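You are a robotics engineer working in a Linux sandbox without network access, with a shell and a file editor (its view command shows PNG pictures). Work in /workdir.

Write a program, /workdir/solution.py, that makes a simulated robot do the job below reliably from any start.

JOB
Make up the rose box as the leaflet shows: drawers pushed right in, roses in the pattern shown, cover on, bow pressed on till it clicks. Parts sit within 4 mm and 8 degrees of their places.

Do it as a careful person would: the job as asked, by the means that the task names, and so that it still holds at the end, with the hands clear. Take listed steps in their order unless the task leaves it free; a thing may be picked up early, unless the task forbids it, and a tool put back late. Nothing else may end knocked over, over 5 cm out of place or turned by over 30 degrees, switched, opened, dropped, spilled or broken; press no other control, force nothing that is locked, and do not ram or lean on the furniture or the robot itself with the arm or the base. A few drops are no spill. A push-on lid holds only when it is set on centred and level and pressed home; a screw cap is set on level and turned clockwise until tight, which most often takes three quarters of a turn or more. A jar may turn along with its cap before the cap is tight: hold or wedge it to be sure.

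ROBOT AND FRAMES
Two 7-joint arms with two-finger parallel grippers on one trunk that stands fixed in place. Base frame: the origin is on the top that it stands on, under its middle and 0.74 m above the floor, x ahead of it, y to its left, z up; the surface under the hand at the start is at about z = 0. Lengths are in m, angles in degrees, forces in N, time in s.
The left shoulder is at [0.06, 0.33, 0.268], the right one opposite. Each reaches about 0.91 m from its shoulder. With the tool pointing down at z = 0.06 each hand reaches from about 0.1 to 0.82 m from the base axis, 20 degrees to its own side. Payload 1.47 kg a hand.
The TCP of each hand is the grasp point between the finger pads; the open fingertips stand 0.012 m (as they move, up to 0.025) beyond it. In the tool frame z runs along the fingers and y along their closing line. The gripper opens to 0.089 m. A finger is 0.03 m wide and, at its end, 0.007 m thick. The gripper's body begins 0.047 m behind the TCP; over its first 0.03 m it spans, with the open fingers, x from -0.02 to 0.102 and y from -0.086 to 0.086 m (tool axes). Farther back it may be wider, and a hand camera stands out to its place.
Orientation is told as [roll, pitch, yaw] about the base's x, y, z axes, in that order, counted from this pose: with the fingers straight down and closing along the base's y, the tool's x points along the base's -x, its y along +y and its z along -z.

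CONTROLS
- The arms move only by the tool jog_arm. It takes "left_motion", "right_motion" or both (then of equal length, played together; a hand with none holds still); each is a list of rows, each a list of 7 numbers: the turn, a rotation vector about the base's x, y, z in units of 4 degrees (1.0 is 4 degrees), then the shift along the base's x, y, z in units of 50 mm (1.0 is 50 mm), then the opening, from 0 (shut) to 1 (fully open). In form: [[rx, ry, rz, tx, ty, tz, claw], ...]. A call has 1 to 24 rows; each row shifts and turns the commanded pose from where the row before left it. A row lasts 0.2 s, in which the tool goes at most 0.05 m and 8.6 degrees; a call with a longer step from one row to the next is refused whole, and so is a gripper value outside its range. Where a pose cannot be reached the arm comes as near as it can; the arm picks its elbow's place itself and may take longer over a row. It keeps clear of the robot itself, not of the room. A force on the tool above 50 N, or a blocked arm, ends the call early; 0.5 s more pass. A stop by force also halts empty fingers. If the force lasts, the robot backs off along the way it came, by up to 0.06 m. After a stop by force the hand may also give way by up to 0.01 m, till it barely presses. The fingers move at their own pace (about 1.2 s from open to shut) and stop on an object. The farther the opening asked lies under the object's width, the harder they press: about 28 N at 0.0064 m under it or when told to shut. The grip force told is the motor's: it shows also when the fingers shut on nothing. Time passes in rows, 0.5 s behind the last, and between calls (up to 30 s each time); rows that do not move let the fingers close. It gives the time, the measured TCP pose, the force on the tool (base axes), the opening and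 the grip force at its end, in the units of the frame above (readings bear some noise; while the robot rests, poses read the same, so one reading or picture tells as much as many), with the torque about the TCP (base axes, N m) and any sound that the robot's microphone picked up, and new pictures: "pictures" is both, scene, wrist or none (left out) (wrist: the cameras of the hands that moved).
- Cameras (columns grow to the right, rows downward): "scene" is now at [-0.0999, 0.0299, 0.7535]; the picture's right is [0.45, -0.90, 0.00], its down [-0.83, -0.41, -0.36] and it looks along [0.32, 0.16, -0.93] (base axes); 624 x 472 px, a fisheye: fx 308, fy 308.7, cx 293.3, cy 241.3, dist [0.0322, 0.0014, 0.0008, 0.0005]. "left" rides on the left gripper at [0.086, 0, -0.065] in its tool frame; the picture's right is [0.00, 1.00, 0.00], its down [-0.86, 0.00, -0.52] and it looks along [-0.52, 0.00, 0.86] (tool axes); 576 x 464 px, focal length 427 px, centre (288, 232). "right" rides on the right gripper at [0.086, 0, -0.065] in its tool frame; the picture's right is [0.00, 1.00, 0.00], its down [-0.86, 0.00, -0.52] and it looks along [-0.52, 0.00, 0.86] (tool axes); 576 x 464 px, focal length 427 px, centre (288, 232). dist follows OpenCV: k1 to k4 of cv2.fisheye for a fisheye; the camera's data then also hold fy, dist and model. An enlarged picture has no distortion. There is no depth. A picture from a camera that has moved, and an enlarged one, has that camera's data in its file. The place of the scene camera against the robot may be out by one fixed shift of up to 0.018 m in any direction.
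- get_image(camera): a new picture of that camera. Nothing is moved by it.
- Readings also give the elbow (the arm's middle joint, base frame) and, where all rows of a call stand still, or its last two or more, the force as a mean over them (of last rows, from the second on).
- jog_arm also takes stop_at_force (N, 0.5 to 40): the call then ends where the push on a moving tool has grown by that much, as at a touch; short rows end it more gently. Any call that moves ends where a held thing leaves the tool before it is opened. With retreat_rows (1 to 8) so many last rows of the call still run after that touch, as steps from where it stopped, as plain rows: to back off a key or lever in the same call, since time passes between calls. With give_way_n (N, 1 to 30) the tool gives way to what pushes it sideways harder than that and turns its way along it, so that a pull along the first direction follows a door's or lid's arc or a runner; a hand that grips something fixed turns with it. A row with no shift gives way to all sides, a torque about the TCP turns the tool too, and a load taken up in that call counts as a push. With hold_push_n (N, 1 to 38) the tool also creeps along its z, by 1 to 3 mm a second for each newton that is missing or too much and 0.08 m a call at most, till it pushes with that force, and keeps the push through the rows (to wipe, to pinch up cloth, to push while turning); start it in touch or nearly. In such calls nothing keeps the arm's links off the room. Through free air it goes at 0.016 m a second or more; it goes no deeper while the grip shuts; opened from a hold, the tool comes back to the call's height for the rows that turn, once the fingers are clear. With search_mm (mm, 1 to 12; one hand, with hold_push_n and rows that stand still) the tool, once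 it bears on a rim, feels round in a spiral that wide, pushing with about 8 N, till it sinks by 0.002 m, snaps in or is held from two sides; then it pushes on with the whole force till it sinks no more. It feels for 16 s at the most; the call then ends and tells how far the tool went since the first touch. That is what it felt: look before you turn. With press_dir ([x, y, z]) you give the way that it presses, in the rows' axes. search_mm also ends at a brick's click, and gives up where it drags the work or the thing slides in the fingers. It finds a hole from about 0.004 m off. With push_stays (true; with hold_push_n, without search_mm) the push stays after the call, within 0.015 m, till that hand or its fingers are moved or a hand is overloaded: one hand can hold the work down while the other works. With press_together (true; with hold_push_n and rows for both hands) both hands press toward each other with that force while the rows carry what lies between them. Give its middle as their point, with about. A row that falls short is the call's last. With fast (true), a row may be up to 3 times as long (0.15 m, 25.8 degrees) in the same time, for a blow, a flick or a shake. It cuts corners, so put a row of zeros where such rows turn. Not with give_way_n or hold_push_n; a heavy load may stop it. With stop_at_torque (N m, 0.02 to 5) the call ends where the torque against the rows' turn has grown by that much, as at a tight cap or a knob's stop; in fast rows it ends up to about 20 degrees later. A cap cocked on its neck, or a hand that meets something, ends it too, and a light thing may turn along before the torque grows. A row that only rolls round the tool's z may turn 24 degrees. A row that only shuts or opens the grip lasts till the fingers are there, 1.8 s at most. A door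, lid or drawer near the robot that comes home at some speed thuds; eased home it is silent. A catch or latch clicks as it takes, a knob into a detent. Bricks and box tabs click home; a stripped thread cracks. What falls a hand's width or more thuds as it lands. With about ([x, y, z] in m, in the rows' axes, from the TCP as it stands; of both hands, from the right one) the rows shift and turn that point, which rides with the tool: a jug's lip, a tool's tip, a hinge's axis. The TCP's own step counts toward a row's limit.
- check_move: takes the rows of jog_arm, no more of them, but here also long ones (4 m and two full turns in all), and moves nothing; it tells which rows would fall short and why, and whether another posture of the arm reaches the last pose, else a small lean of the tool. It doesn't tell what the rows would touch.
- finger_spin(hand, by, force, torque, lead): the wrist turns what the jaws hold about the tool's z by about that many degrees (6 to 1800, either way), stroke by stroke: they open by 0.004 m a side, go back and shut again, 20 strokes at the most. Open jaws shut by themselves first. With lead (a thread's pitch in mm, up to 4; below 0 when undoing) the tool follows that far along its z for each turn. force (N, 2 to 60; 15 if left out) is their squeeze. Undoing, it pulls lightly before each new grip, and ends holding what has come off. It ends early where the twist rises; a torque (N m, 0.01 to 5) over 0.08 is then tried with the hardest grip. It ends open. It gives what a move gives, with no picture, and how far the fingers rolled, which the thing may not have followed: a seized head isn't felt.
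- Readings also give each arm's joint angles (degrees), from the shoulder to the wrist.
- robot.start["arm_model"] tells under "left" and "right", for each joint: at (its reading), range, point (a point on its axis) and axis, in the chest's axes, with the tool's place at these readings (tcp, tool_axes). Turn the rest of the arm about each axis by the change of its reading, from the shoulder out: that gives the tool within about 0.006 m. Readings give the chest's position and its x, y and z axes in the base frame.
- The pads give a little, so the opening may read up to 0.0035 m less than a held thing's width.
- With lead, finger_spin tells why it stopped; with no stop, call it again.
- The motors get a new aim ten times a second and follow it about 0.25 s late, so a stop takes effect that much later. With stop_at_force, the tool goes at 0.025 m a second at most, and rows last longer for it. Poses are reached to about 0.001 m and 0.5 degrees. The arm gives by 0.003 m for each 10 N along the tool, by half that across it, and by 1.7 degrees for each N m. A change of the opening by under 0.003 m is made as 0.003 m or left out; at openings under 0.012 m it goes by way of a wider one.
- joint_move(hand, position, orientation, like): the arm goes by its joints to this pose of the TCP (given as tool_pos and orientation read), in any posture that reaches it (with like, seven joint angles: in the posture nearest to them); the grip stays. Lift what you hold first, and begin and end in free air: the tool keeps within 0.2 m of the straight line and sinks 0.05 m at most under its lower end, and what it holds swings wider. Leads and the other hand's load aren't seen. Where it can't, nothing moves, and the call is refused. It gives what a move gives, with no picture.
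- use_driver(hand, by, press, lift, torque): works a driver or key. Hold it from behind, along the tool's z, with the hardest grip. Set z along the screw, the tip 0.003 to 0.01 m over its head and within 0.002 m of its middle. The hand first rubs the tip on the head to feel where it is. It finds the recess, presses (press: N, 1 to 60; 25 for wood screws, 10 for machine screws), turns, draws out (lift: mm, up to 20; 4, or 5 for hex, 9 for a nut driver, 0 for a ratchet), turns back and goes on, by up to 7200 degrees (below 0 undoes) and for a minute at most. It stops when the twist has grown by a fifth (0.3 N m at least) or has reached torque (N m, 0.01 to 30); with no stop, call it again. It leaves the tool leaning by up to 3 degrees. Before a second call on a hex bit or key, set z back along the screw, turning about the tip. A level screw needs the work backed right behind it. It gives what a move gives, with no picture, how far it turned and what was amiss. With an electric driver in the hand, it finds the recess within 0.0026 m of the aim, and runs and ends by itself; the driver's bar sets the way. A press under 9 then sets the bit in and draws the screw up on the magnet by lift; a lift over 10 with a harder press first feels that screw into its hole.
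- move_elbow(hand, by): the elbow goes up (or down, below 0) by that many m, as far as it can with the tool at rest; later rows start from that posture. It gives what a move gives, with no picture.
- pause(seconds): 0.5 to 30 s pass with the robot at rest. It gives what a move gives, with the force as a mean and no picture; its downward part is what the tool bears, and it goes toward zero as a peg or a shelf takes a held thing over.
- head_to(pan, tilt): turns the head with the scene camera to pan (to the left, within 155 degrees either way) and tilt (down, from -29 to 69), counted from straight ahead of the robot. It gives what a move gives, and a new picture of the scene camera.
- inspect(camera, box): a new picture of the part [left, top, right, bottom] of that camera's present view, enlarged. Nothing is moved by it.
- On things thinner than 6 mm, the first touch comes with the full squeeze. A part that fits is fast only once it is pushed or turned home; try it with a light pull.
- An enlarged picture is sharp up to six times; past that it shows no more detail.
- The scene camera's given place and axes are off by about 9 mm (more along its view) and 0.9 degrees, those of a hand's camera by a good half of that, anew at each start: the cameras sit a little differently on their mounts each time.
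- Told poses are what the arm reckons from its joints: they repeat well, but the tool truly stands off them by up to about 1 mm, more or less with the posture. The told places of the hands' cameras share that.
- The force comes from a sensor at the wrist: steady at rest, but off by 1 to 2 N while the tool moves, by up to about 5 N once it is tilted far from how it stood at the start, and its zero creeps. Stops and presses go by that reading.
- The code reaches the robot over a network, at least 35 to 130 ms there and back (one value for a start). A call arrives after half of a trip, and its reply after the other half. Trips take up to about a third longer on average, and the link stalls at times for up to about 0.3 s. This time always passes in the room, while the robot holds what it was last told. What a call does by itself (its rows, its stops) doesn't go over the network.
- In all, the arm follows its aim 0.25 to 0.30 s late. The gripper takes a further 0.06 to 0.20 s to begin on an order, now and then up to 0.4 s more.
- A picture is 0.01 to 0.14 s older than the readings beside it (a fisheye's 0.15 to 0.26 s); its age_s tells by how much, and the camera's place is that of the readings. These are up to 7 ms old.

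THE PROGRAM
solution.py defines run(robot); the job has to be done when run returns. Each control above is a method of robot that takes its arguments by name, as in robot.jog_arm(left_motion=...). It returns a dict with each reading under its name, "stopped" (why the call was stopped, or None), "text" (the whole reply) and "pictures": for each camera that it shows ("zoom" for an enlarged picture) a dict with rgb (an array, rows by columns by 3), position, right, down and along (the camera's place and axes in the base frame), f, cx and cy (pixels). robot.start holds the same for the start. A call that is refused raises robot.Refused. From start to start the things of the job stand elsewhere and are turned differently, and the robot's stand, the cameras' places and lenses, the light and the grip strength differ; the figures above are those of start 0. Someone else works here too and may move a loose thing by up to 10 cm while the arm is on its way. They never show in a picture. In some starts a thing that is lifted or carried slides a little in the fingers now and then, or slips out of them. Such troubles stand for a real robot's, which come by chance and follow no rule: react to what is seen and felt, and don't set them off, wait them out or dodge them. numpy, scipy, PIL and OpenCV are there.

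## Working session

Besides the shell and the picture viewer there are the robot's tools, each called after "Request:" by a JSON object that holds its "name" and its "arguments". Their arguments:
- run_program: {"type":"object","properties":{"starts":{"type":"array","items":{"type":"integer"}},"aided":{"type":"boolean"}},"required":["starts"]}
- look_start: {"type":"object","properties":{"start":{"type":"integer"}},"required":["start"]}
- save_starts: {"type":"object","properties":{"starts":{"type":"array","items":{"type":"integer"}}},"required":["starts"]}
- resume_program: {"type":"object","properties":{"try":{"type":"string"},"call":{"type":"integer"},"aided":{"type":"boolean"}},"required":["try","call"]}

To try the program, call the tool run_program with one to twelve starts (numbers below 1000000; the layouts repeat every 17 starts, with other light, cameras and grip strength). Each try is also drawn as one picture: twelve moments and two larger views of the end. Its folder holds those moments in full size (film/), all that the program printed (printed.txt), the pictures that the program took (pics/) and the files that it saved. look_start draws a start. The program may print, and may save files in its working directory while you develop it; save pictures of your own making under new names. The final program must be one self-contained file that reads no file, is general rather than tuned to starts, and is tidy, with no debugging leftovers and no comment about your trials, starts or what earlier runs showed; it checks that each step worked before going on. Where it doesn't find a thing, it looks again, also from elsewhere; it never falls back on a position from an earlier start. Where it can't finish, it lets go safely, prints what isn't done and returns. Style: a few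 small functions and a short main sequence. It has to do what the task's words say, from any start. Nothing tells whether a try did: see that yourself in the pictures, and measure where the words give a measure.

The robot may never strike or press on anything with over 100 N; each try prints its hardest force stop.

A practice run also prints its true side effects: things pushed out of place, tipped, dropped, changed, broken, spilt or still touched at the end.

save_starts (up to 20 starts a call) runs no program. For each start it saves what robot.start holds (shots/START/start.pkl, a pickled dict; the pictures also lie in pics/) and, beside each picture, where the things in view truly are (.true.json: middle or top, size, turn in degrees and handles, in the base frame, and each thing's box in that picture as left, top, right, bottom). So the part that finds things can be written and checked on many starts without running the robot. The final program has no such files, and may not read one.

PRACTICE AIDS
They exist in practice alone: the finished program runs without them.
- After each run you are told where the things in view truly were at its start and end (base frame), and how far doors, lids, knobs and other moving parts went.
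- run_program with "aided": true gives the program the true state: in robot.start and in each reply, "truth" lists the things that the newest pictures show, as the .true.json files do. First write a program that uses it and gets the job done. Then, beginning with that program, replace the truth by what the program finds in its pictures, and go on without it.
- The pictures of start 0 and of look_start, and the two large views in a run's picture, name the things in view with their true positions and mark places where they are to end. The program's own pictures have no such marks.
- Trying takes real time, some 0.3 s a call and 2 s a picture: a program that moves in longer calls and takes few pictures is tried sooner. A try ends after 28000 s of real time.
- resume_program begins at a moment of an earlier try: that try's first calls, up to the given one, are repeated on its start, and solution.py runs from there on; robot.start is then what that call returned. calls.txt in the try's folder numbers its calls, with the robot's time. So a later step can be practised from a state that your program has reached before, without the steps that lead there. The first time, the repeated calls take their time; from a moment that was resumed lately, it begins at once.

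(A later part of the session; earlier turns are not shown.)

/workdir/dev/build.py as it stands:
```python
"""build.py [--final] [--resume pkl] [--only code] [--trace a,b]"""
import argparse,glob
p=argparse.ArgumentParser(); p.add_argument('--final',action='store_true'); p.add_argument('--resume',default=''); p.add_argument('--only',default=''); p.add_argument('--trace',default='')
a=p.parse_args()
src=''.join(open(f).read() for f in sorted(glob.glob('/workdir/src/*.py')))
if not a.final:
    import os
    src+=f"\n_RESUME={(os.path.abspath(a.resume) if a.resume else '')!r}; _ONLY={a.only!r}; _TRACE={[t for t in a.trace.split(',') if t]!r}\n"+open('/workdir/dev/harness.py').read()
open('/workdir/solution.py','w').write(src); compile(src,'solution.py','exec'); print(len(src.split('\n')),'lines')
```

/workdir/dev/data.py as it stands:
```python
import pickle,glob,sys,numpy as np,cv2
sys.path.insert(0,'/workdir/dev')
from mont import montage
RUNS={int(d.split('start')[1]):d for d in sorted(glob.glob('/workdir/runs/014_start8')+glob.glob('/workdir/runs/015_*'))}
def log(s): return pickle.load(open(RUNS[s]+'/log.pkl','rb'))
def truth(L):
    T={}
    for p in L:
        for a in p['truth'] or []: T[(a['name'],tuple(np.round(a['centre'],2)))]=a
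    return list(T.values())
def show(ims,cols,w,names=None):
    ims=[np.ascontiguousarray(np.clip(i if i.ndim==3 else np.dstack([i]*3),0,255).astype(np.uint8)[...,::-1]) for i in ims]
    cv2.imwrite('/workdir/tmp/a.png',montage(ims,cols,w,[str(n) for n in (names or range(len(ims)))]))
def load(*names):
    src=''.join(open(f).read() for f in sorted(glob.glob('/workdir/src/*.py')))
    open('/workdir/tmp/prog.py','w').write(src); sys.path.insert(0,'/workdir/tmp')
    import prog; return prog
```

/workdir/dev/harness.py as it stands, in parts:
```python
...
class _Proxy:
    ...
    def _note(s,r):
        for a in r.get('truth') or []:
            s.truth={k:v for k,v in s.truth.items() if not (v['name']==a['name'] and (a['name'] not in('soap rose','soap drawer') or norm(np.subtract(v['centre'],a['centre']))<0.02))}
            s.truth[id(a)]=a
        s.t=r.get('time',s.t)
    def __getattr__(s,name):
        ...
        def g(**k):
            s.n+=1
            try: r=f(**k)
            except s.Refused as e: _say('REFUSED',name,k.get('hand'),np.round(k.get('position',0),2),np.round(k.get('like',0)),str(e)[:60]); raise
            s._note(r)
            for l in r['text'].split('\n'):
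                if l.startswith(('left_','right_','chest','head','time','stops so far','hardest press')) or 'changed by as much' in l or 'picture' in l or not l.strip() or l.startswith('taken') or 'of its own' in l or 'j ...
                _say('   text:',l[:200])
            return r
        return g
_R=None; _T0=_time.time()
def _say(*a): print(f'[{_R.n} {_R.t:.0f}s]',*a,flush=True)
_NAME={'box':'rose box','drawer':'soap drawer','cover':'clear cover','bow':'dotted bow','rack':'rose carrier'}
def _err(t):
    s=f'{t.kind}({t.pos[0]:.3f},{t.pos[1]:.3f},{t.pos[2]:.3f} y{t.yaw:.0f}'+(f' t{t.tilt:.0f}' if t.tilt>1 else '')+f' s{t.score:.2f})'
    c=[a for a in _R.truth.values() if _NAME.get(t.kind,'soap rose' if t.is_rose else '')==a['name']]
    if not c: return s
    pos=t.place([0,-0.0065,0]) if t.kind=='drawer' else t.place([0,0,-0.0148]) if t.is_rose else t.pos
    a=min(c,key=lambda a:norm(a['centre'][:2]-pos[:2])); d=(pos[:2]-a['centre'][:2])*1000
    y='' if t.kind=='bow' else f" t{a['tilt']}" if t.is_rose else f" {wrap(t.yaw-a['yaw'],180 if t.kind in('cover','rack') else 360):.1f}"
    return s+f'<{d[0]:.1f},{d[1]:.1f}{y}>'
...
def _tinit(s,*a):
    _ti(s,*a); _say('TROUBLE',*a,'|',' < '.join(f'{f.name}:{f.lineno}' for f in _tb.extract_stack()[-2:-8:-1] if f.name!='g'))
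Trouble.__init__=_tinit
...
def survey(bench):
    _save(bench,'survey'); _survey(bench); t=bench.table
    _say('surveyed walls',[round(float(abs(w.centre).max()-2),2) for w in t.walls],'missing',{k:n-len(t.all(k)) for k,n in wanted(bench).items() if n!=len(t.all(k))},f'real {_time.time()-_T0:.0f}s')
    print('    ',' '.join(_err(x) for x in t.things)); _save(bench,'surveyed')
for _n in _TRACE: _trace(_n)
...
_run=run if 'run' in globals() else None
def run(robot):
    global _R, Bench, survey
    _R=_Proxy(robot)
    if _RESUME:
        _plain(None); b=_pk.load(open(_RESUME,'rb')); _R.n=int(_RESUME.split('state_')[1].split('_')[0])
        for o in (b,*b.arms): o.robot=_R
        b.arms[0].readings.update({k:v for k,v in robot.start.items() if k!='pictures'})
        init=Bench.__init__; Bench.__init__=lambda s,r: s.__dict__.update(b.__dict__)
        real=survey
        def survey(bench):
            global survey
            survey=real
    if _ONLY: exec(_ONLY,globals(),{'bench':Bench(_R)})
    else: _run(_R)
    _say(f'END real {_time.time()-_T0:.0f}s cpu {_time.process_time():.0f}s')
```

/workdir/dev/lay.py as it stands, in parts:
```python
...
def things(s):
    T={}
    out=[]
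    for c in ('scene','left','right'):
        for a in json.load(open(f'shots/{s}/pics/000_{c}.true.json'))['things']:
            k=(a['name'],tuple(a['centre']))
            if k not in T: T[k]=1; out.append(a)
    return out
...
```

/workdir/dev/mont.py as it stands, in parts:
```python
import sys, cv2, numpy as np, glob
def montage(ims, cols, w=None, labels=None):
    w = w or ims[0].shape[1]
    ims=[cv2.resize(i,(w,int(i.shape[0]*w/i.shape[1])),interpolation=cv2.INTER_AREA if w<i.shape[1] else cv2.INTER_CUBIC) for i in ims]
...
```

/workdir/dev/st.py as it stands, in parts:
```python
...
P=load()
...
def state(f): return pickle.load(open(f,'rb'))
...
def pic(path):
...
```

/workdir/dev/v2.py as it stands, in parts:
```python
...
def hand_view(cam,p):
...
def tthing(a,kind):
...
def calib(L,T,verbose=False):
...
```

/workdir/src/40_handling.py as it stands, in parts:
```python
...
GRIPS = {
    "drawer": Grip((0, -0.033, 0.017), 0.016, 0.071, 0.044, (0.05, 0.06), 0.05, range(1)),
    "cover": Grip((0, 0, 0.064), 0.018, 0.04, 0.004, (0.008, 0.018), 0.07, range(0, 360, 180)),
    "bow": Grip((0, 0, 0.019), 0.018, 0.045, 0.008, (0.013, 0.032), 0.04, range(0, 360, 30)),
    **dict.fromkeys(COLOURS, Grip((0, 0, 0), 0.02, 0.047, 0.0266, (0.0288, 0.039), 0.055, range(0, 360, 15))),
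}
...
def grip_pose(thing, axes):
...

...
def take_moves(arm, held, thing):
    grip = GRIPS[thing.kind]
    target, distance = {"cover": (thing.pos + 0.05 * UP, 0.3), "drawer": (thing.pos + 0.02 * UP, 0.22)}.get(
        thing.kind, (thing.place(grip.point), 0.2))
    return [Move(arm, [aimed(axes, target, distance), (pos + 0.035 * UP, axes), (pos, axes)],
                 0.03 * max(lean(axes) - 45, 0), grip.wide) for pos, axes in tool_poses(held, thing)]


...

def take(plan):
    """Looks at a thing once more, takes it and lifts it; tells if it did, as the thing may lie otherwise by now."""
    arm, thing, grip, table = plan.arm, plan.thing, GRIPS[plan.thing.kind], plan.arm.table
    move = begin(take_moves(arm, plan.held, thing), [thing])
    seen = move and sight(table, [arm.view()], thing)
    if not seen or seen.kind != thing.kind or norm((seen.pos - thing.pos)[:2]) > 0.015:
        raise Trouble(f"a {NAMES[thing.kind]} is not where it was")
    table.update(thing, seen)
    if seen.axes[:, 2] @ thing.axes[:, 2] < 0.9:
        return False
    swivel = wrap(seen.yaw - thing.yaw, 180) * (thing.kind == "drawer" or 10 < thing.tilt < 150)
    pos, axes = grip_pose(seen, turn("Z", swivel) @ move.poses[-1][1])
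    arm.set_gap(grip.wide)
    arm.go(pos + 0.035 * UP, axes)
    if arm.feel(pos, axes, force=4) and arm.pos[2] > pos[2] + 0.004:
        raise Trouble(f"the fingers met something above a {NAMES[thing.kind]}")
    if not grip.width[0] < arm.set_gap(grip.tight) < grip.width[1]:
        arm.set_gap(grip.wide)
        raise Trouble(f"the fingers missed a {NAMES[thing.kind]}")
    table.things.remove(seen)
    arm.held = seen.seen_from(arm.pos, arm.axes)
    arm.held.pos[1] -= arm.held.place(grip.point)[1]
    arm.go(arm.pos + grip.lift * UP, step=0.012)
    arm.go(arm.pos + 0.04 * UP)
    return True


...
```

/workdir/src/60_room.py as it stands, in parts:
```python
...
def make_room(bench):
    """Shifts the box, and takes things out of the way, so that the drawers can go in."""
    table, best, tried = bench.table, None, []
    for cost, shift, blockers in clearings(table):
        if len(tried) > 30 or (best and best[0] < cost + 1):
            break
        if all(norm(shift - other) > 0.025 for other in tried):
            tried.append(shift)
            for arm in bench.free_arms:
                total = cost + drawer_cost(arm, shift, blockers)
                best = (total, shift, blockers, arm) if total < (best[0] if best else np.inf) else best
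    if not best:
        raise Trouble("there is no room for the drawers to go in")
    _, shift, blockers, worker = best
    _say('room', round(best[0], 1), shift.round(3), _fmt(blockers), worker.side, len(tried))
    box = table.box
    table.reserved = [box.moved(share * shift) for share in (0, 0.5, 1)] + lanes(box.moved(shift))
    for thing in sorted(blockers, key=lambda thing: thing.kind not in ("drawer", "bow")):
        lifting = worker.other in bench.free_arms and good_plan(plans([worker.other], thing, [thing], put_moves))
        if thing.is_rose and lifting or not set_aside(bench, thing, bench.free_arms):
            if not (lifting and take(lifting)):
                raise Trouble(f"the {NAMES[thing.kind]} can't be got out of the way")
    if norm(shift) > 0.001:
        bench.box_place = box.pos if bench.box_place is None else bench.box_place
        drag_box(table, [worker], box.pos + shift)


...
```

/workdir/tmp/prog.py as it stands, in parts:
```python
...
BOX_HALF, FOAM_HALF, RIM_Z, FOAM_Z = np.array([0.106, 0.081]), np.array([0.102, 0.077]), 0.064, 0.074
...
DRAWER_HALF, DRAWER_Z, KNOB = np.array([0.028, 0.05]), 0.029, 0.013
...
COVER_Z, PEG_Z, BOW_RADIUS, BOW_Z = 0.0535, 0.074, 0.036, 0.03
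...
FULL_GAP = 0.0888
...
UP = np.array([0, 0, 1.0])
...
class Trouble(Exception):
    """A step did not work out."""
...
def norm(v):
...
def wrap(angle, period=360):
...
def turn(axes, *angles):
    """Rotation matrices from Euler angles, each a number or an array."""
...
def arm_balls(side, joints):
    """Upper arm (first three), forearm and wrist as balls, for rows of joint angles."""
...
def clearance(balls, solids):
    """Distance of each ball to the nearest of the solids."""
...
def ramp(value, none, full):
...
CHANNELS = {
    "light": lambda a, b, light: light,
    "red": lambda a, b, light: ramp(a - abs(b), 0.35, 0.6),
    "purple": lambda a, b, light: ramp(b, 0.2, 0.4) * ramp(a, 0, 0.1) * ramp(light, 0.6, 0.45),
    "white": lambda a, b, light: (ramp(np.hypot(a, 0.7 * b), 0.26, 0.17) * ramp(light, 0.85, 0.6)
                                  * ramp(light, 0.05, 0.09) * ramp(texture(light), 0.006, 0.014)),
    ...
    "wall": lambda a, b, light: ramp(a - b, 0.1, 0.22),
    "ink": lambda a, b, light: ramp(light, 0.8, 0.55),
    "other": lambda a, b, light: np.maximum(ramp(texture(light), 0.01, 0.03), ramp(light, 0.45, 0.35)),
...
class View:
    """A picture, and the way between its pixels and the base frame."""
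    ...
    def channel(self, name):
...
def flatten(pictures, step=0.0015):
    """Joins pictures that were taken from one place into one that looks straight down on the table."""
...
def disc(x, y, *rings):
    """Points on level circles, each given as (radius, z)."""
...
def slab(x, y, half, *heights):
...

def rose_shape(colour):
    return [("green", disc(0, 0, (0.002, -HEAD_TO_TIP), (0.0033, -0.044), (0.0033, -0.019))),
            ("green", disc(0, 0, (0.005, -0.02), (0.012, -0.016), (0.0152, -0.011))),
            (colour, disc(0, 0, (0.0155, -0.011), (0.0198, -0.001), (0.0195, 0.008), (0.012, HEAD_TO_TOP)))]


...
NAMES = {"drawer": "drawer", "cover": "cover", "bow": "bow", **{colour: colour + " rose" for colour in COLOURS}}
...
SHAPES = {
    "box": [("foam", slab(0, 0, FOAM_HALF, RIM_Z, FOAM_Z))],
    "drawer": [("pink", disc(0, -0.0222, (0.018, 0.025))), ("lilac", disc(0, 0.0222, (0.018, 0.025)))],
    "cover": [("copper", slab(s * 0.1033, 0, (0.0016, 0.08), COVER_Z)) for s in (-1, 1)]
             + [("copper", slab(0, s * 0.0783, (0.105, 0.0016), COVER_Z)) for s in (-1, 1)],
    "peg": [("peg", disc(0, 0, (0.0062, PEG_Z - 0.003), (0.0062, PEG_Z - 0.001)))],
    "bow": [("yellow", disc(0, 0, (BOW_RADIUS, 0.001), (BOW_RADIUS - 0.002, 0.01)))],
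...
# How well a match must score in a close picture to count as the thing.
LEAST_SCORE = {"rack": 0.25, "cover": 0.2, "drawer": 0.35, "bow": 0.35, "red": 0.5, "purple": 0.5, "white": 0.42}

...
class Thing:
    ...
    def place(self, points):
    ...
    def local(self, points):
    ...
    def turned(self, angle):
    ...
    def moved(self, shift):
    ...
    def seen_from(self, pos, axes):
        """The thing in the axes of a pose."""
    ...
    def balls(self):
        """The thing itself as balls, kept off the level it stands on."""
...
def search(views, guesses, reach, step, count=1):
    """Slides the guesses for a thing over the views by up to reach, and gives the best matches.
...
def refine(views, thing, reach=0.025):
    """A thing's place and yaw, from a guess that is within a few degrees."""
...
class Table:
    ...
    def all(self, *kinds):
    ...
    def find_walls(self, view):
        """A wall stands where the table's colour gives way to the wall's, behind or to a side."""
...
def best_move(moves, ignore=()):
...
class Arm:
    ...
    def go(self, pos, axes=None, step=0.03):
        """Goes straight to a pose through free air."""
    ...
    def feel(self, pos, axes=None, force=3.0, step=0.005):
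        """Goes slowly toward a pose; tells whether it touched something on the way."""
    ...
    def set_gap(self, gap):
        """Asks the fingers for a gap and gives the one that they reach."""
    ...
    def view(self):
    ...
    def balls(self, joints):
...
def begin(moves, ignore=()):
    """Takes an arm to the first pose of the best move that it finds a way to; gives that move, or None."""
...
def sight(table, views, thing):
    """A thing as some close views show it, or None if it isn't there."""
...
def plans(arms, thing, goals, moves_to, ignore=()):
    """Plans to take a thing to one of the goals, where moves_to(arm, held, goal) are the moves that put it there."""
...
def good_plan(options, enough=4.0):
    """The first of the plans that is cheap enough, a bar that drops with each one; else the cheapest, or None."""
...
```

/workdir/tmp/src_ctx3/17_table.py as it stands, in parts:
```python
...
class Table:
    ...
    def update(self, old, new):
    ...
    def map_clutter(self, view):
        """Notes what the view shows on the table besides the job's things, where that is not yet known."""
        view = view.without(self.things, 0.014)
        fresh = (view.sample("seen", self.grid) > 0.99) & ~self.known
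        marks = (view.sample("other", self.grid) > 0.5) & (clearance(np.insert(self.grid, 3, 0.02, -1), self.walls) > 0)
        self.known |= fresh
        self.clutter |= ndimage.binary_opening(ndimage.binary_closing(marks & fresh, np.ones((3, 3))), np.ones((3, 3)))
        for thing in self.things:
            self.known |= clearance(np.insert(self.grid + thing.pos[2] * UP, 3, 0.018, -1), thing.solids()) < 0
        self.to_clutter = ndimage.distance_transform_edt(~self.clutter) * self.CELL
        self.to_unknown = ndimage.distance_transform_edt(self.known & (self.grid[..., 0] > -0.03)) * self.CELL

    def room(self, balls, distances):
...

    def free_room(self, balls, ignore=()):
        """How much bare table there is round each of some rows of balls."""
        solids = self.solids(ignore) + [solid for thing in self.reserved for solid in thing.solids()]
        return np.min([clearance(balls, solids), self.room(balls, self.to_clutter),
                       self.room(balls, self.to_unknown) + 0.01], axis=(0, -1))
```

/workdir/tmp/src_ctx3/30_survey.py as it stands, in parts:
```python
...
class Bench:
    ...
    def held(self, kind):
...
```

View /workdir/tmp/a.png

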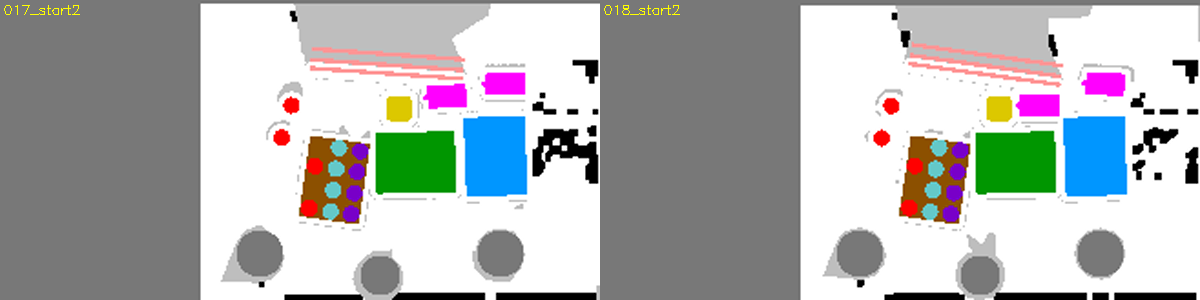

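```bash
cd /workdir && cat dev/v2.py | cut -c1-200; python3 - <<'EOF'
def sub(f,a,b):
    s=open(f).read(); assert a in s,(f,a); open(f,'w').write(s.replace(a,b,1))
T='/workdir/src/17_table.py'
sub(T,'''        self.to_unknown = ndimage.distance_transform_edt(self.known & (self.grid[..., 0] > -0.03)) * self.CELL
''','''        unknown = ndimage.binary_opening(~self.known, np.ones((5, 5))) | (self.grid[..., 0] < -0.03)
        self.to_unknown = ndimage.distance_transform_edt(~unknown) * self.CELL
''')
sub(T,'''    def free_room(self, balls, ignore=()):
        """How much bare table there is round each of some rows of balls."""
        solids = self.solids(ignore) + [solid for thing in self.reserved for solid in thing.solids()]
        return np.min([clearance(balls, solids), self.room(balls, self.to_clutter),
                       self.room(balls, self.to_unknown) + 0.01], axis=(0, -1))''','''    def free_room(self, balls, ignore=()):
        """How much bare table there is round each of some rows of balls; what wasn't seen counts in part."""
        solids = self.solids(ignore) + [solid for thing in self.reserved for solid in thing.solids()]
        return np.min([clearance(balls, solids), self.room(balls, self.to_clutter),
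                       (self.room(balls, self.to_unknown) + 0.01).clip(0.005)], axis=(0, -1))''')
sub('/workdir/src/60_room.py','''    table, best, tried = bench.table, None, []
''','''    table, best, tried = bench.table, None, []
    table.reserved = []
''')
H='/workdir/src/40_handling.py'
sub(H,'''def take(plan):
    """Looks at a thing once more, takes it and lifts it; tells if it did, as the thing may lie otherwise by now."""
    arm, thing, grip, table = plan.arm, plan.thing, GRIPS[plan.thing.kind], plan.arm.table
    move = begin(take_moves(arm, plan.held, thing), [thing])
    seen = move and sight(table, [arm.view()], thing)
    if not seen or seen.kind != thing.kind or norm((seen.pos - thing.pos)[:2]) > 0.015:
        raise Trouble(f"a {NAMES[thing.kind]} is not where it was")
    table.update(thing, seen)
    if seen.axes[:, 2] @ thing.axes[:, 2] < 0.9:
        return False
    swivel = wrap(seen.yaw - thing.yaw, 180) * (thing.kind == "drawer" or 10 < thing.tilt < 150)
    pos, axes = grip_pose(seen, turn("Z", swivel) @ move.poses[-1][1])
    arm.set_gap(grip.wide)
    arm.go(pos + 0.035 * UP, axes)
    if arm.feel(pos, axes, force=4) and arm.pos[2] > pos[2] + 0.004:
        raise Trouble(f"the fingers met something above a {NAMES[thing.kind]}")
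    if not grip.width[0] < arm.set_gap(grip.tight) < grip.width[1]:
        arm.set_gap(grip.wide)
        raise Trouble(f"the fingers missed a {NAMES[thing.kind]}")
    table.things.remove(seen)
    arm.held = seen.seen_from(arm.pos, arm.axes)
    arm.held.pos[1] -= arm.held.place(grip.point)[1]
    arm.go(arm.pos + grip.lift * UP, step=0.012)
    arm.go(arm.pos + 0.04 * UP)
    return True
''','''def hover(plan):
    """Brings the open fingers just above a thing, looking twice on the way; gives the thing as it is seen."""
    arm, thing, table = plan.arm, plan.thing, plan.arm.table
    move = begin(take_moves(arm, plan.held, thing), [thing])
    arm.set_gap(FULL_GAP)
    seen = move and sight(table, [arm.view()], thing)
    if seen and seen.kind == thing.kind and norm((seen.pos - thing.pos)[:2]) < 0.015:
        swivel = wrap(seen.yaw - thing.yaw, 180) * (thing.kind == "drawer" or 10 < thing.tilt < 150)
        pos, axes = grip_pose(seen, turn("Z", swivel) @ move.poses[-1][1])
        arm.go(pos + 0.04 * UP, axes)
        close = search([arm.view()], [replace(seen, kind="peg") if seen.kind == "cover" else seen], 0.02, 0.0012)[0]
        _say('hover', _err(seen), (close.pos - seen.pos).round(4), round(close.score, 2))
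        if close.score > 0.2 and norm(close.pos - seen.pos) < 0.008:
            return table.update(thing, replace(seen, pos=(seen.pos + close.pos) / 2))
    raise Trouble(f"a {NAMES[thing.kind]} is not where it was")


def take(plan):
    """Takes a thing and lifts it; tells if it did, as the thing may turn out to lie otherwise."""
    arm, grip, thing = plan.arm, GRIPS[plan.thing.kind], hover(plan)
    pos, axes = grip_pose(thing, arm.axes)
    if thing.axes[:, 2] @ plan.thing.axes[:, 2] < 0.9:
        arm.go(arm.pos + 0.05 * UP)
        return False
    arm.set_gap(grip.wide)
    if arm.feel(pos, axes, force=4) and arm.pos[2] > pos[2] + 0.004:
        raise Trouble(f"the fingers met something above a {NAMES[thing.kind]}")
    if not grip.width[0] < arm.set_gap(grip.tight) < grip.width[1]:
        arm.set_gap(grip.wide)
        raise Trouble(f"the fingers missed a {NAMES[thing.kind]}")
    arm.table.things.remove(thing)
    arm.held = thing.seen_from(arm.pos, arm.axes)
    if thing.kind == "drawer":
        arm.held.axes = plan.held.axes
    arm.held.pos[1] -= arm.held.place(grip.point)[1]
    arm.go(arm.pos + grip.lift * UP, step=0.012)
    arm.go(arm.pos + 0.04 * UP)
    return True
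''')
sub(H,"(pos + 0.035 * UP, axes), (pos, axes)]","(pos + 0.04 * UP, axes), (pos, axes)]")
EOF
```

```text
import sys,time; sys.path.insert(0,'/workdir/dev')
from v1 import *
def hand_view(cam,p):
    v=View(cam,p); side=p['cam']; st=p['st']
    pos=np.array(st[side+'_tool_pos']); axes=turn('xyz',*st[side+'_orientation'])@tool_axes(0)
    hb=hand_balls(st[side+'_finger_gap']); hand=placed(hb,pos,axes)
    for s in (-1,1): v.hide(hand[(s*hb[:,1]>0)&(hb[:,0]<0.05)&(hb[:,2]>-0.06)&(hb[:,3]<0.02)])
    return v
def tthing(a,kind):
    t=Thing(kind,at_height(a['centre'],0),turn('Z',a['yaw']))
    if kind=='drawer': t.pos=t.place([0,0.0065,0])
    return t
def calib(L,T,verbose=False):
    cams={}; out=[]
    box0=tthing([a for a in T if a['name']=='rose box'][0],'box')
    for side in ('right','left'):
        cam=cams[side]=Camera(); box=box0.turned(1.5).moved([0.012,-0.01,0]); S=[]
        for p in L:
            if p['cam']==side and p['tag'] in('box','side'):
                v=hand_view(cam,p); b=refine([v],box); h=find_holes(v,b)
                out.append(f"{len(h)}h {b.score:.2f}")
                if len(h)>=4:
                    S.append((v,list(h),v.pixels(np.array(list(h.values()))))); box=calibrate(cam,S,b)
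        out.append(err(box,T)+' |')
    if verbose: print(' '.join(out))
    return cams,box
if __name__=='__main__':
  for s in sorted(RUNS):
    L=log(s); T=truth(L); t0=time.time(); print(s,end=' '); cams,box=calib(L,T,True); out=[]
    for p in L:
        if p['tag'] in ('drawer','cover','bow'):
            v=hand_view(cams[p['cam']],p); c=v.eye+v.axes[:,2]*0.2
            a=min([a for a in T if a['name']==NAME[p['tag']]],key=lambda a:norm(a['centre']-c)); g=tthing(a,p['tag']); g=g.turned(3).moved([0.01,0.008,0])
            out.append(err(refine([v],g),T))
    print('    ',' '.join(out),f'{time.time()-t0:.1f}s')
```

```bash
cd /workdir && cat > dev/v9.py <<'EOF'
import sys,time; sys.path.insert(0,'/workdir/dev')
from v2 import *
import prog
base=list(prog.SHAPES['drawer'])
def rim(ch,w=0.0012,z=0.029,hx=0.0268,hy=0.0488): return [(ch,slab(s*hx,0,(w,0.05),z)) for s in (-1,1)]+[(ch,slab(0,s*hy,(0.028,w),z)) for s in (-1,1)]
prog.CHANNELS['cream']=lambda a,b,l: ramp(l,0.35,0.8)
V={'soap':base,'soap+rim':base+rim('cream'),'rim':rim('cream'),'rim2':rim('cream',z=0.027)}
E={k:[] for k in V}
for s in sorted(RUNS):
    L=log(s); T=truth(L); cams,box=calib(L,T)
    for p in L:
        if p['tag']=='drawer':
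            v=hand_view(cams[p['cam']],p); c=v.eye+v.axes[:,2]*0.2
            a=min([a for a in T if a['name']=='soap drawer'],key=lambda a:norm(a['centre']-c)); g0=tthing(a,'drawer'); g=g0.turned(3).moved([0.01,0.008,0])
            for k in V:
                prog.SHAPES['drawer']=V[k]; r=refine([v],g); E[k].append([*(1000*g0.local(r.pos)[:2]),wrap(r.yaw-g0.yaw),r.score])
for k in V: e=np.array(E[k]); print(k,len(e),e.mean(0).round(2),e.std(0).round(2),abs(e).max(0).round(1),e[:,3].min().round(2))
EOF
python3 dev/v9.py 2>&1 | tail
```

```text
soap 26 [0.08 0.08 0.02 0.85] [0.88 0.78 1.08 0.06] [1.7 1.8 2.4 0.9] 0.63
soap+rim 26 [-0.08 -0.06 -0.21  0.69] [0.54 0.67 0.5  0.04] [1.3 1.3 1.2 0.8] 0.54
rim 26 [-0.07 -0.02 -0.21  0.55] [0.57 0.71 0.47 0.05] [1.3 1.6 1.2 0.7] 0.46
rim2 26 [-0.05 -0.1  -0.18  0.53] [0.56 1.18 0.49 0.05] [1.2 2.2 1.2 0.6] 0.43
```

```bash
cd /workdir && cat > dev/sub.py <<'EOF'
def sub(f,a,b):
    import glob
    f=glob.glob(f'/workdir/src/{f}*')[0] if '/' not in f else f
    s=open(f).read(); assert a in s,(f,a); open(f,'w').write(s.replace(a,b,1))
def cut(f,a,b,new):
    """replace from the start of a up to (not including) b"""
    import glob
    f=glob.glob(f'/workdir/src/{f}*')[0] if '/' not in f else f
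    s=open(f).read(); i=s.index(a); j=s.index(b,i+1) if b else len(s); open(f,'w').write(s[:i]+new+s[j:])
EOF
cd dev && python3 - <<'EOF'
from sub import *
sub('15','''    "ink": lambda''','''    "cream": lambda a, b, light: ramp(light, 0.35, 0.8),
    "ink": lambda''')
sub('16','''def rose_shape(''','''def frame(channel, half, width, z):
    """The four sides of a level rim."""
    return [(channel, slab(*s * way * (half - width), np.where(way, width, half), z)) for way in np.eye(2) for s in (-1, 1)]


def rose_shape(''')
cut('16','    "drawer": [("pink"','    "peg": [','''    "drawer": [("pink", disc(0, -0.0222, (0.018, 0.025))), ("lilac", disc(0, 0.0222, (0.018, 0.025))),
               *frame("cream", DRAWER_HALF, 0.0012, DRAWER_Z)],
    "cover": frame("copper", BOX_HALF - 0.0011, 0.0016, COVER_Z),
''')
sub('16','"drawer": 0.35, "bow"','"drawer": 0.32, "bow"')
H='/workdir/dev/harness.py'
sub(H,"    print('    ',' '.join(_err(x) for x in t.things))","    open('surveys.txt','a').write(' '.join(_err(x) for x in t.things)+'\\n')")
EOF
cd .. && python3 dev/build.py --resume runs/017_start2/state_48_make_room.pkl
```

```text
1816 lines
```

Request:
{"name": "resume_program", "arguments": {"try": "017_start2", "call": 48, "aided": true}}

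```text
start 2: the program ran to its end; ended at 548 s after 344 calls; force stops 26, the hardest at 163 N; side effects: rb rose10 is still touched; picture: runs/019_start2/film.png
truly, at the start (base frame, m): rose box middle [0.311, -0.097, 0.037], turned -89.0 degrees; soap drawer middle [0.493, -0.175, 0.015], turned -180.0 degrees; soap drawer middle [0.528, -0.34, 0.015], turned -178.0 degrees; soap rose middle [0.467, 0.242, 0.031], turned -55.0 degrees; soap rose middle [0.351, 0.111, 0.038], turned -99.0 degrees; soap rose middle [0.342, 0.054, 0.038], turned -99.0 degrees; soap rose middle [0.302, 0.177, 0.038], turned -99.0 degrees; soap rose middle [0.293, 0.12, 0.038], turned -99.0 degrees; soap rose middle [0.285, 0.062, 0.038], turned -99.0 degrees; soap rose middle [0.379, 0.269, 0.031], turned 111.0 degrees; soap rose middle [0.236, 0.128, 0.038], turned -99.0 degrees; soap rose middle [0.227, 0.071, 0.038], turned -99.0 degrees; soap rose middle [0.187, 0.194, 0.038], turned -99.0 degrees; soap rose middle [0.179, 0.137, 0.038], turned -99.0 degrees; soap rose middle [0.17, 0.08, 0.038], turned -99.0 degrees; clear cover middle [0.329, -0.316, 0.037], turned 2.0 degrees
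truly, at the end (base frame, m): rose box middle [0.315, -0.097, 0.037], turned -89.0 degrees; soap drawer middle [0.276, -0.048, 0.019], turned -88.0 degrees; soap drawer middle [0.278, -0.148, 0.019], turned -89.0 degrees; soap rose middle [0.362, -0.021, 0.078], turned -57.0 degrees; soap rose middle [0.364, -0.072, 0.078], turned -68.0 degrees; soap rose middle [0.365, -0.121, 0.078], turned -67.0 degrees; soap rose middle [0.316, -0.123, 0.078], turned -68.0 degrees; soap rose middle [0.312, -0.022, 0.078], turned -85.0 degrees; soap rose middle [0.314, -0.072, 0.078], turned -98.0 degrees; soap rose middle [0.366, -0.171, 0.078], turned 113.0 degrees; soap rose middle [0.317, -0.172, 0.078], turned -136.0 degrees; soap rose middle [0.263, -0.024, 0.078], turned -141.0 degrees; soap rose middle [0.187, 0.194, 0.038], turned -99.0 degrees; soap rose middle [0.469, 0.328, 0.374], turned -119.0 degrees; soap rose middle [0.266, -0.174, 0.078], turned -140.0 degrees; clear cover middle [0.329, -0.316, 0.037], turned 2.0 degrees
 s0.80)<-1.0,1.7 t0> left 7 0.9 180
[312 446s] hover white(0.236,0.130,0.053 y0 s0.78)<0.3,2.1 t0> [-0.0001  0.0008  0.    ] 0.51
[319 456s] tip [ 2.3  0.7 66.2] [ 0.  -0.1 67.3] True True 5
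[321 460s] depth 0.0261 [-1.5, 0.3, -1.0]
[325 463s] planted white(0.316,-0.171,0.093 y0 s0.76)<-0.1,0.9 t0> [0.0007 0.0002 0.    ]
[325 463s] == fetch [6] real 296 cpu 23
[325 463s] plan red(0.302,0.178,0.053 y0 s0.94)<-0.4,1.5 t0> left 6 1.0 180
[330 468s] hover red(0.303,0.179,0.053 y0 s0.92)<1.0,1.7 t0> [0.0006 0.0001 0.    ] 0.81
[337 478s] tip [ 2.6  0.8 65.8] [-0.2  0.  66.9] True True 4
[339 481s] depth 0.0262 [-1.0, 0.8, -0.5]
[343 485s] planted red(0.317,-0.121,0.093 y0 s0.99)<0.7,1.2 t0> [0.0031 0.0008 0.    ]
[343 485s] == fetch [8 9 10 11] real 318 cpu 23
[343 485s] plan purple(0.227,0.072,0.053 y0 s0.97)<0.0,0.7 t0> left 8 0.5 180
[348 490s] hover purple(0.228,0.073,0.053 y0 s0.95)<0.7,1.7 t0> [0.0001 0.0011 0.    ] 0.83
[355 499s] tip [ 1.2  0.8 65.9] [-1.1  0.  67. ] True True 3
[357 503s] depth 0.0265 [-0.9, 0.9, -0.7]
[361 506s] planted purple(0.264,-0.023,0.093 y0 s1.00)<0.8,1.0 t0> [0.0012 0.0003 0.    ]
[361 506s] == fetch [9 10 11] real 336 cpu 24
[361 506s] plan purple(0.169,0.080,0.053 y0 s0.93)<-1.0,-0.1 t0> left 11 1.1 180
[366 512s] hover purple(0.170,0.081,0.053 y0 s0.95)<0.1,1.5 t0> [0.0006 0.0006 0.    ] 0.79
[373 521s] tip [ 1.3  0.8 65.5] [-1.  -0.2 66.6] True True 3
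[375 525s] depth 0.0264 [-1.0, 0.7, -0.8]
[379 529s] planted purple(0.268,-0.173,0.093 y0 s1.00)<0.7,1.2 t0> [0.0017 0.0002 0.    ]
[379 529s] == fetch [9 10] real 356 cpu 25
[379 529s] plan white(0.178,0.138,0.053 y0 s0.78)<-1.4,0.7 t0> left 10 1.8 180
[384 535s] hover white(0.179,0.139,0.053 y0 s0.90)<0.2,1.8 t0> [0.0005 0.001  0.    ] 0.66
[388 542s]    text: the left forearm leant on something, up to 10 N
[389 543s]    text: the left forearm leant on something, up to 67 N
[389 543s]    text: stopped in row 2 (left hand): the arm was blocked (forearm on something outside); the commanded pose is now the measured one
[389 543s] TROUBLE the left arm was held up | go:798 < take:1324 < fetch:1673 < complete:1691 < assemble:1702
Looking again: the left arm was held up.
[390 544s]    text: the left forearm leant on something, up to 71 N
[390 544s]    text: stopped in row 4 (left hand): the arm was blocked (forearm on something outside); the commanded pose is now the measured one
[391 547s]    text: the left forearm leant on something, up to 21 N
[392 548s] END real 372s cpu 26s
```

```bash
cd /workdir && sed -n 1,42p runs/019_start2/printed.txt | cut -c1-150; grep -E "tip|depth" runs/019_start2/printed.txt | cut -c1-90 | tail -12 | head -6; ls runs/019_start2/film runs/019_start2/*.pkl | tail -30 | tr '\n' ' '; python3 dev/mont.py 2 620 runs/019_start2/film/$(ls runs/019_start2/film | sed -n 11p) runs/019_start2/film/$(ls runs/019_start2/film | sed -n 12p)
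```

```text
[49 72s] == make_room real 1 cpu 0
[49 72s] room 0.7 [0. 0. 0.] [] right 1
[49 72s] == fetch [12 13] real 2 cpu 2
[49 72s] plan drawer(0.493,-0.183,0.000 y-176 s0.89)<-0.7,-1.6 3.6> right 12 1.4 180
[56 85s] hover drawer(0.494,-0.182,0.000 y-179 s0.61)<0.7,-0.2 0.6> [-0.0075  0.0065  0.    ] 0.55
[56 85s] TROUBLE a drawer is not where it was | hover:1302 < take:1307 < fetch:1673 < complete:1691 < assemble:1699
Looking again: a drawer is not where it was.
[79 118s]    text: the left forearm leant on something, up to 50 N
[79 118s]    text: stopped (left hand): the arm was blocked (forearm on something outside); the commanded pose is now the measured one
[80 119s]    text: the left forearm leant on something, up to 30 N
[80 119s]    text: stopped (left hand): the arm was blocked; the commanded pose is now the measured one
[81 120s]    text: the left forearm leant on something, up to 47 N
[81 120s]    text: stopped (left hand): the arm was blocked (forearm on something outside); the commanded pose is now the measured one
[82 121s]    text: the left forearm leant on something, up to 47 N
[82 121s]    text: stopped (left hand): the arm was blocked (forearm on something outside); the commanded pose is now the measured one
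[83 122s]    text: the left forearm leant on something, up to 43 N
[83 122s]    text: stopped (left hand): the arm was blocked (forearm on something outside); the commanded pose is now the measured one
[84 123s]    text: the left forearm leant on something, up to 31 N
[84 123s]    text: stopped (left hand): the arm was blocked; the commanded pose is now the measured one
[85 124s]    text: the left forearm leant on something, up to 47 N
[85 124s]    text: stopped (left hand): the arm was blocked (forearm on something outside); the commanded pose is now the measured one
[86 125s]    text: stopped (left hand): the force on the tool passed its limit at 72 N (the readings are from after the stop); the commanded pose is n
[87 126s]    text: stopped (left hand): the force on the tool passed its limit at 64 N (the readings are from after the stop); the commanded pose is n
[88 128s]    text: stopped (left hand): the force on the tool passed its limit at 66 N (the readings are from after the stop); the commanded pose is n
[89 129s]    text: stopped (left hand): the force on the tool passed its limit at 91 N (the readings are from after the stop); the commanded pose is n
[90 130s]    text: stopped (left hand): the force on the tool passed its limit at 62 N (the readings are from after the stop); the commanded pose is n
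[91 131s]    text: stopped (left hand): the force on the tool passed its limit at 72 N (the readings are from after the stop); the commanded pose is n
[92 132s]    text: stopped (left hand): the force on the tool passed its limit at 68 N (the readings are from after the stop); the commanded pose is n
[93 133s]    text: stopped (left hand): the force on the tool passed its limit at 63 N (the readings are from after the stop); the commanded pose is n
[94 134s]    text: stopped (left hand): the force on the tool passed its limit at 64 N (the readings are from after the stop); the commanded pose is n
[95 135s]    text: stopped (left hand): the force on the tool passed its limit at 62 N (the readings are from after the stop); the commanded pose is n
[96 136s]    text: stopped (left hand): the force on the tool passed its limit at 81 N (the readings are from after the stop); the commanded pose is n
[97 138s]    text: the left forearm leant on something, up to 71 N
[97 138s]    text: stopped (left hand): the arm was blocked; the commanded pose is now the measured one
[98 141s]    text: the left forearm leant on something, up to 20 N
[98 141s]    text: stopped (left hand): the force on the tool passed its limit at 163 N (the readings are from after the stop); the commanded pose is 
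[99 142s]    text: stopped (left hand): the force on the tool passed its limit at 74 N (the readings are from after the stop); the commanded pose is n
[100 143s]    text: stopped (left hand): the force on the tool passed its limit at 62 N (the readings are from after the stop); the commanded pose is 
[101 146s]    text: the left forearm leant on something, up to 80 N
[101 146s]    text: stopped (left hand): the arm was blocked; the commanded pose is now the measured one
[102 147s]    text: the left forearm leant on something, up to 31 N
[102 147s]    text: stopped (left hand): the arm was blocked; the commanded pose is now the measured one
[283 413s] tip [ 2.8  0.4 66.3] [-0.  -0.1 67.4] True True 6
[285 417s] depth 0.0264 [-0.9, 0.7, -0.4]
[301 434s] tip [ 1.5 -0.5 65.5] [-0.3  0.2 66.5] True True 2
[303 438s] depth 0.0265 [-0.8, 0.8, -0.8]
[319 456s] tip [ 2.3  0.7 66.2] [ 0.  -0.1 67.3] True True 5
[321 460s] depth 0.0261 [-1.5, 0.3, -1.0]
runs/019_start2/state_171_fetch.pkl runs/019_start2/state_199_fetch.pkl runs/019_start2/state_199_restore_room.pkl runs/019_start2/state_217_fetch.pkl runs/019_start2/state_235_fetch.pkl runs/019_start2/state_253_fetch.pkl runs/019_start2/state_271_fetch.pkl runs/019_start2/state_289_fetch.pkl runs/019_start2/state_307_fetch.pkl runs/019_start2/state_325_fetch.pkl runs/019_start2/state_343_fetch.pkl runs/019_start2/state_361_fetch.pkl runs/019_start2/state_379_fetch.pkl runs/019_start2/state_49_fetch.pkl runs/019_start2/state_49_make_room.pkl runs/019_start2/state_58_survey.pkl  runs/019_start2/film: 00_71s.png 01_90s.png 02_111s.png 03_131s.png 04_154s.png 05_186s.png 06_241s.png 07_282s.png 08_331s.png 09_388s.png 10_481s.png 11_548s.png 
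```

View /workdir/tmp/a.png

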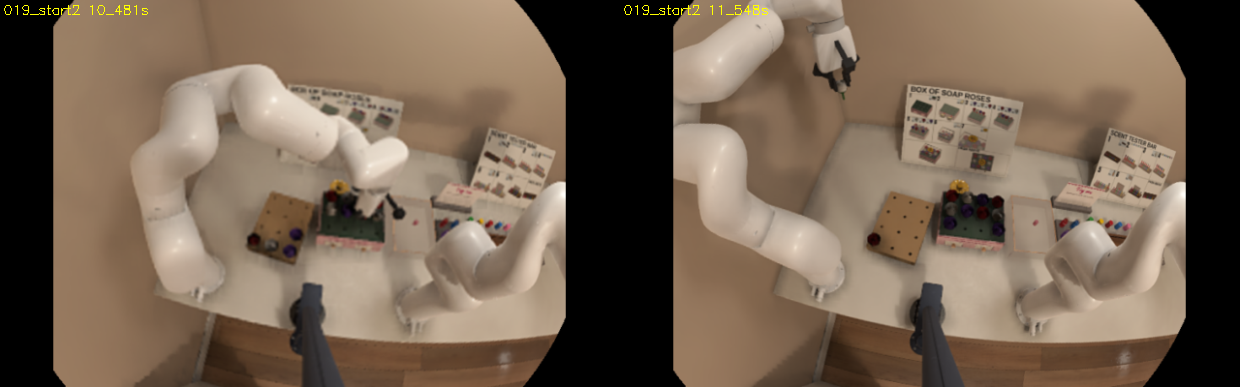

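```bash
cd /workdir && ls runs/019_start2/pics | grep -E "zoom.png" | tr '\n' ' '; sed -n 57,80p runs/019_start2/calls.txt | awk '{printf "%s:%s ",$1,$4}'; grep -n "surveyed" runs/019_start2/printed.txt | cut -c1-100; cat > dev/w1.py <<'EOF'
from st import *
b=state('/workdir/runs/019_start2/state_58_survey.pkl')
z=sorted(glob.glob('/workdir/runs/019_start2/pics/*zoom.png'))
print(len(z))
v=P.View(b.camera,P.flatten([pic(f) for f in z[-3:]]))
t=b.table; print([w.centre for w in t.walls]); t.find_walls(v); print([w.centre for w in t.walls], b.camera.mount.round(3))
show([v.picture['rgb'][::-1,::-1],255*v.channel('wall')[::-1,::-1]],2,600)
b=state('/workdir/runs/019_start2/state_379_fetch.pkl'); t=b.table; print([w.centre for w in t.walls])
r=t.all('white')[0]; pl=P.good_plan(P.plans(b.free_arms,r,[10],P.seat_moves)); m=P.best_move(P.take_moves(pl.arm,pl.held,r),[r])
print(m.postures[:3].round(0), P.arm_balls('left',m.postures[:1]).round(3), m.poses[0][0])
EOF
cd dev && python3 w1.py
```

```text
079_zoom.png 080_zoom.png 081_zoom.png 57:jog_arm 58:jog_arm 59:joint_move 60:joint_move 61:head_to 62:inspect 63:inspect 64:inspect 65:joint_move 66:joint_move 67:joint_move 68:get_image 69:joint_move 70:joint_move 71:get_image 72:joint_move 73:joint_move 74:get_image 75:joint_move 76:joint_move 77:get_image 78:joint_move 79:joint_move 80:joint_move 64:[142 202s] surveyed walls [0.74, 0.49] missing {} real 94s
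3
[array([2.745, 0.   , 0.   ]), array([0.  , 2.49, 0.  ])]
[array([2.745, 0.   , 0.   ]), array([0.  , 2.49, 0.  ])] [-0.013 -0.001 -0.003  0.006 -0.017  0.001  0.003]
[array([2.74, 0.  , 0.  ]), array([0.  , 2.49, 0.  ])]
[[  16.  -62.   43.  164.   39.   75.  -92.]
 [  11.  -66.   47.  163.   43.   78.  -96.]
 [   4.  -74.   51.  162.   48.   85. -102.]] [[[ 0.06   0.33   0.268  0.075]
  [-0.061  0.347  0.354  0.07 ]
  [-0.181  0.364  0.439  0.085]
  [-0.082  0.292  0.428  0.06 ]
  [ 0.017  0.22   0.416  0.055]
  [ 0.102  0.159  0.406  0.07 ]]] [0.16907482 0.1230026  0.15943346]
```

View /workdir/tmp/a.png

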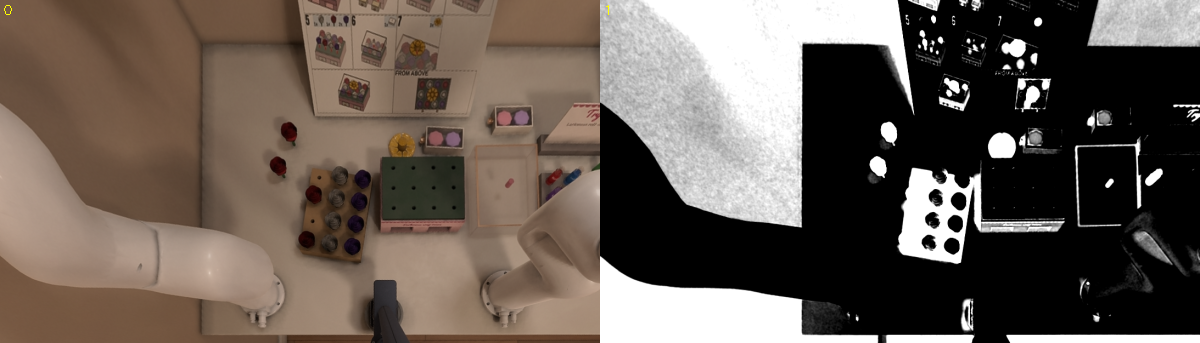

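```bash
cd /workdir/dev && python3 - <<'EOF'
from sub import *
H='/workdir/dev/harness.py'
cut(H,'            try: r=f(**k)','            return r\n',"""            try: r=f(**k)
            except s.Refused as e: _say('REFUSED',name,k.get('hand'),np.round(k.get('position',0),2),np.round(k.get('like',0)),str(e)[:60]); raise
            s._note(r); side=k.get('hand') or ('left' if 'left_motion' in k else 'right' if 'right_motion' in k else None)
            if side:
                _pk.dump(dict(n=s.n,name=name,side=side,k=k,r={a:b for a,b in r.items() if a not in('pictures','text','truth')}),_MOVES); _MOVES.flush()
            for l in r['text'].split('\\n'):
                if l.startswith(('left_','right_','chest','head','time','stops so far','hardest press')) or 'changed by as much' in l or 'picture' in l or not l.strip() or l.startswith('taken') or 'of its own' in l or 'joints allow' in l: continue
                _say('   text:',l[:160],loud='leant' in l or 'blocked' in l or 'limit' in l)
            if _ABORT and ('leant' in r['text'] or 'blocked' in r['text']): raise SystemExit
""")
cut(H,"def _say(*a)","_NAME=","""_LOG=open('log.txt','w'); _MOVES=open('moves.pkl','wb')
def _say(*a,loud=False):
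    print(f'[{_R.n} {_R.t:.0f}s]',*a,file=_LOG,flush=True)
    if loud: print(f'[{_R.n}]',*a,flush=True)
""")
sub(H,"if f.name!='g'))","if f.name!='g'),loud=True)")
sub(H,"[-2:-8:-1]","[-2:-6:-1]")
sub(H,"cpu {_time.process_time():.0f}s')\n" if False else "    _say(f'END real {_time.time()-_T0:.0f}s cpu {_time.process_time():.0f}s')","    _say(f'END real {_time.time()-_T0:.0f}s cpu {_time.process_time():.0f}s',loud=True)")
sub(H,"    else: _run(_R)","""    else:
        try: _run(_R)
        except SystemExit: pass""")
sub(H,"""            survey=real
""","""            survey=real
            if 'survey.pkl' in _RESUME: real(bench)
""")
sub('/workdir/dev/build.py',"p.add_argument('--trace',default='')","p.add_argument('--trace',default=''); p.add_argument('--abort',action='store_true')")
sub('/workdir/dev/build.py',"_ONLY={a.only!r};","_ONLY={a.only!r}; _ABORT={a.abort};")
EOF
cat > mv.py <<'EOF'
from st import *
def moves(run):
    f=open(glob.glob(f'/workdir/runs/{run}*')[0]+'/moves.pkl','rb'); out=[]
    try:
        while 1: out.append(pickle.load(f))
    except EOFError: return out
if __name__=='__main__':
    for m in moves(sys.argv[1]):
        if int(sys.argv[2])<=m['n']<=int(sys.argv[3]):
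            r=m['r']; s=m['side']; print(m['n'],m['name'][:3],s[0],np.round(r[s+'_tool_pos'],3),np.round(r[s+'_joint angles']).astype(int),'elb',np.round(r[s+'_elbow'],2),*(('like',np.round(m['k']['like']).astype(int)) if 'like' in m['k'] else (np.round(r[s+'_ft_force'],1),r[s+'_finger_gap'])),'STOP' if r['stopped'] else '')
EOF
cd .. && python3 dev/build.py --resume runs/019_start2/state_58_survey.pkl --abort
```

```text
1825 lines
```

Request:
{"name": "resume_program", "arguments": {"try": "019_start2", "call": 58}}

```text
start 2: the program ran to its end; ended at 117 s after 21 calls; force stops 0; side effects: none; picture: runs/020_start2/film.png
truly, at the start (base frame, m): rose box middle [0.311, -0.097, 0.037], turned -89.0 degrees; soap drawer middle [0.493, -0.175, 0.015], turned -180.0 degrees; soap drawer middle [0.528, -0.34, 0.015], turned -178.0 degrees; soap rose middle [0.467, 0.242, 0.031], turned -55.0 degrees; soap rose middle [0.351, 0.111, 0.038], turned -99.0 degrees; soap rose middle [0.342, 0.054, 0.038], turned -99.0 degrees; soap rose middle [0.302, 0.177, 0.038], turned -99.0 degrees; soap rose middle [0.293, 0.12, 0.038], turned -99.0 degrees; soap rose middle [0.285, 0.062, 0.038], turned -99.0 degrees; soap rose middle [0.379, 0.269, 0.031], turned 111.0 degrees; soap rose middle [0.236, 0.128, 0.038], turned -99.0 degrees; soap rose middle [0.227, 0.071, 0.038], turned -99.0 degrees; soap rose middle [0.187, 0.194, 0.038], turned -99.0 degrees; soap rose middle [0.179, 0.137, 0.038], turned -99.0 degrees; soap rose middle [0.17, 0.08, 0.038], turned -99.0 degrees; clear cover middle [0.329, -0.316, 0.037], turned 2.0 degrees
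truly, at the end (base frame, m): rose box middle [0.311, -0.097, 0.037], turned -89.0 degrees; soap drawer middle [0.471, -0.156, 0.015], turned 177.0 degrees; soap drawer middle [0.528, -0.34, 0.015], turned -178.0 degrees; soap rose middle [0.467, 0.242, 0.031], turned -55.0 degrees; soap rose middle [0.351, 0.111, 0.038], turned -99.0 degrees; soap rose middle [0.342, 0.054, 0.038], turned -99.0 degrees; soap rose middle [0.302, 0.177, 0.038], turned -99.0 degrees; soap rose middle [0.293, 0.12, 0.038], turned -99.0 degrees; soap rose middle [0.285, 0.062, 0.038], turned -99.0 degrees; soap rose middle [0.379, 0.269, 0.031], turned 111.0 degrees; soap rose middle [0.236, 0.128, 0.038], turned -99.0 degrees; soap rose middle [0.227, 0.071, 0.038], turned -99.0 degrees; soap rose middle [0.187, 0.194, 0.038], turned -99.0 degrees; soap rose middle [0.179, 0.137, 0.038], turned -99.0 degrees; soap rose middle [0.17, 0.08, 0.038], turned -99.0 degrees; clear cover middle [0.329, -0.316, 0.037], turned 2.0 degrees
[79]    text: the left forearm leant on something, up to 69 N
[79]    text: stopped (left hand): the arm was blocked (forearm on something outside); the commanded pose is now the measured one
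[79] END real 32s cpu 2s
```

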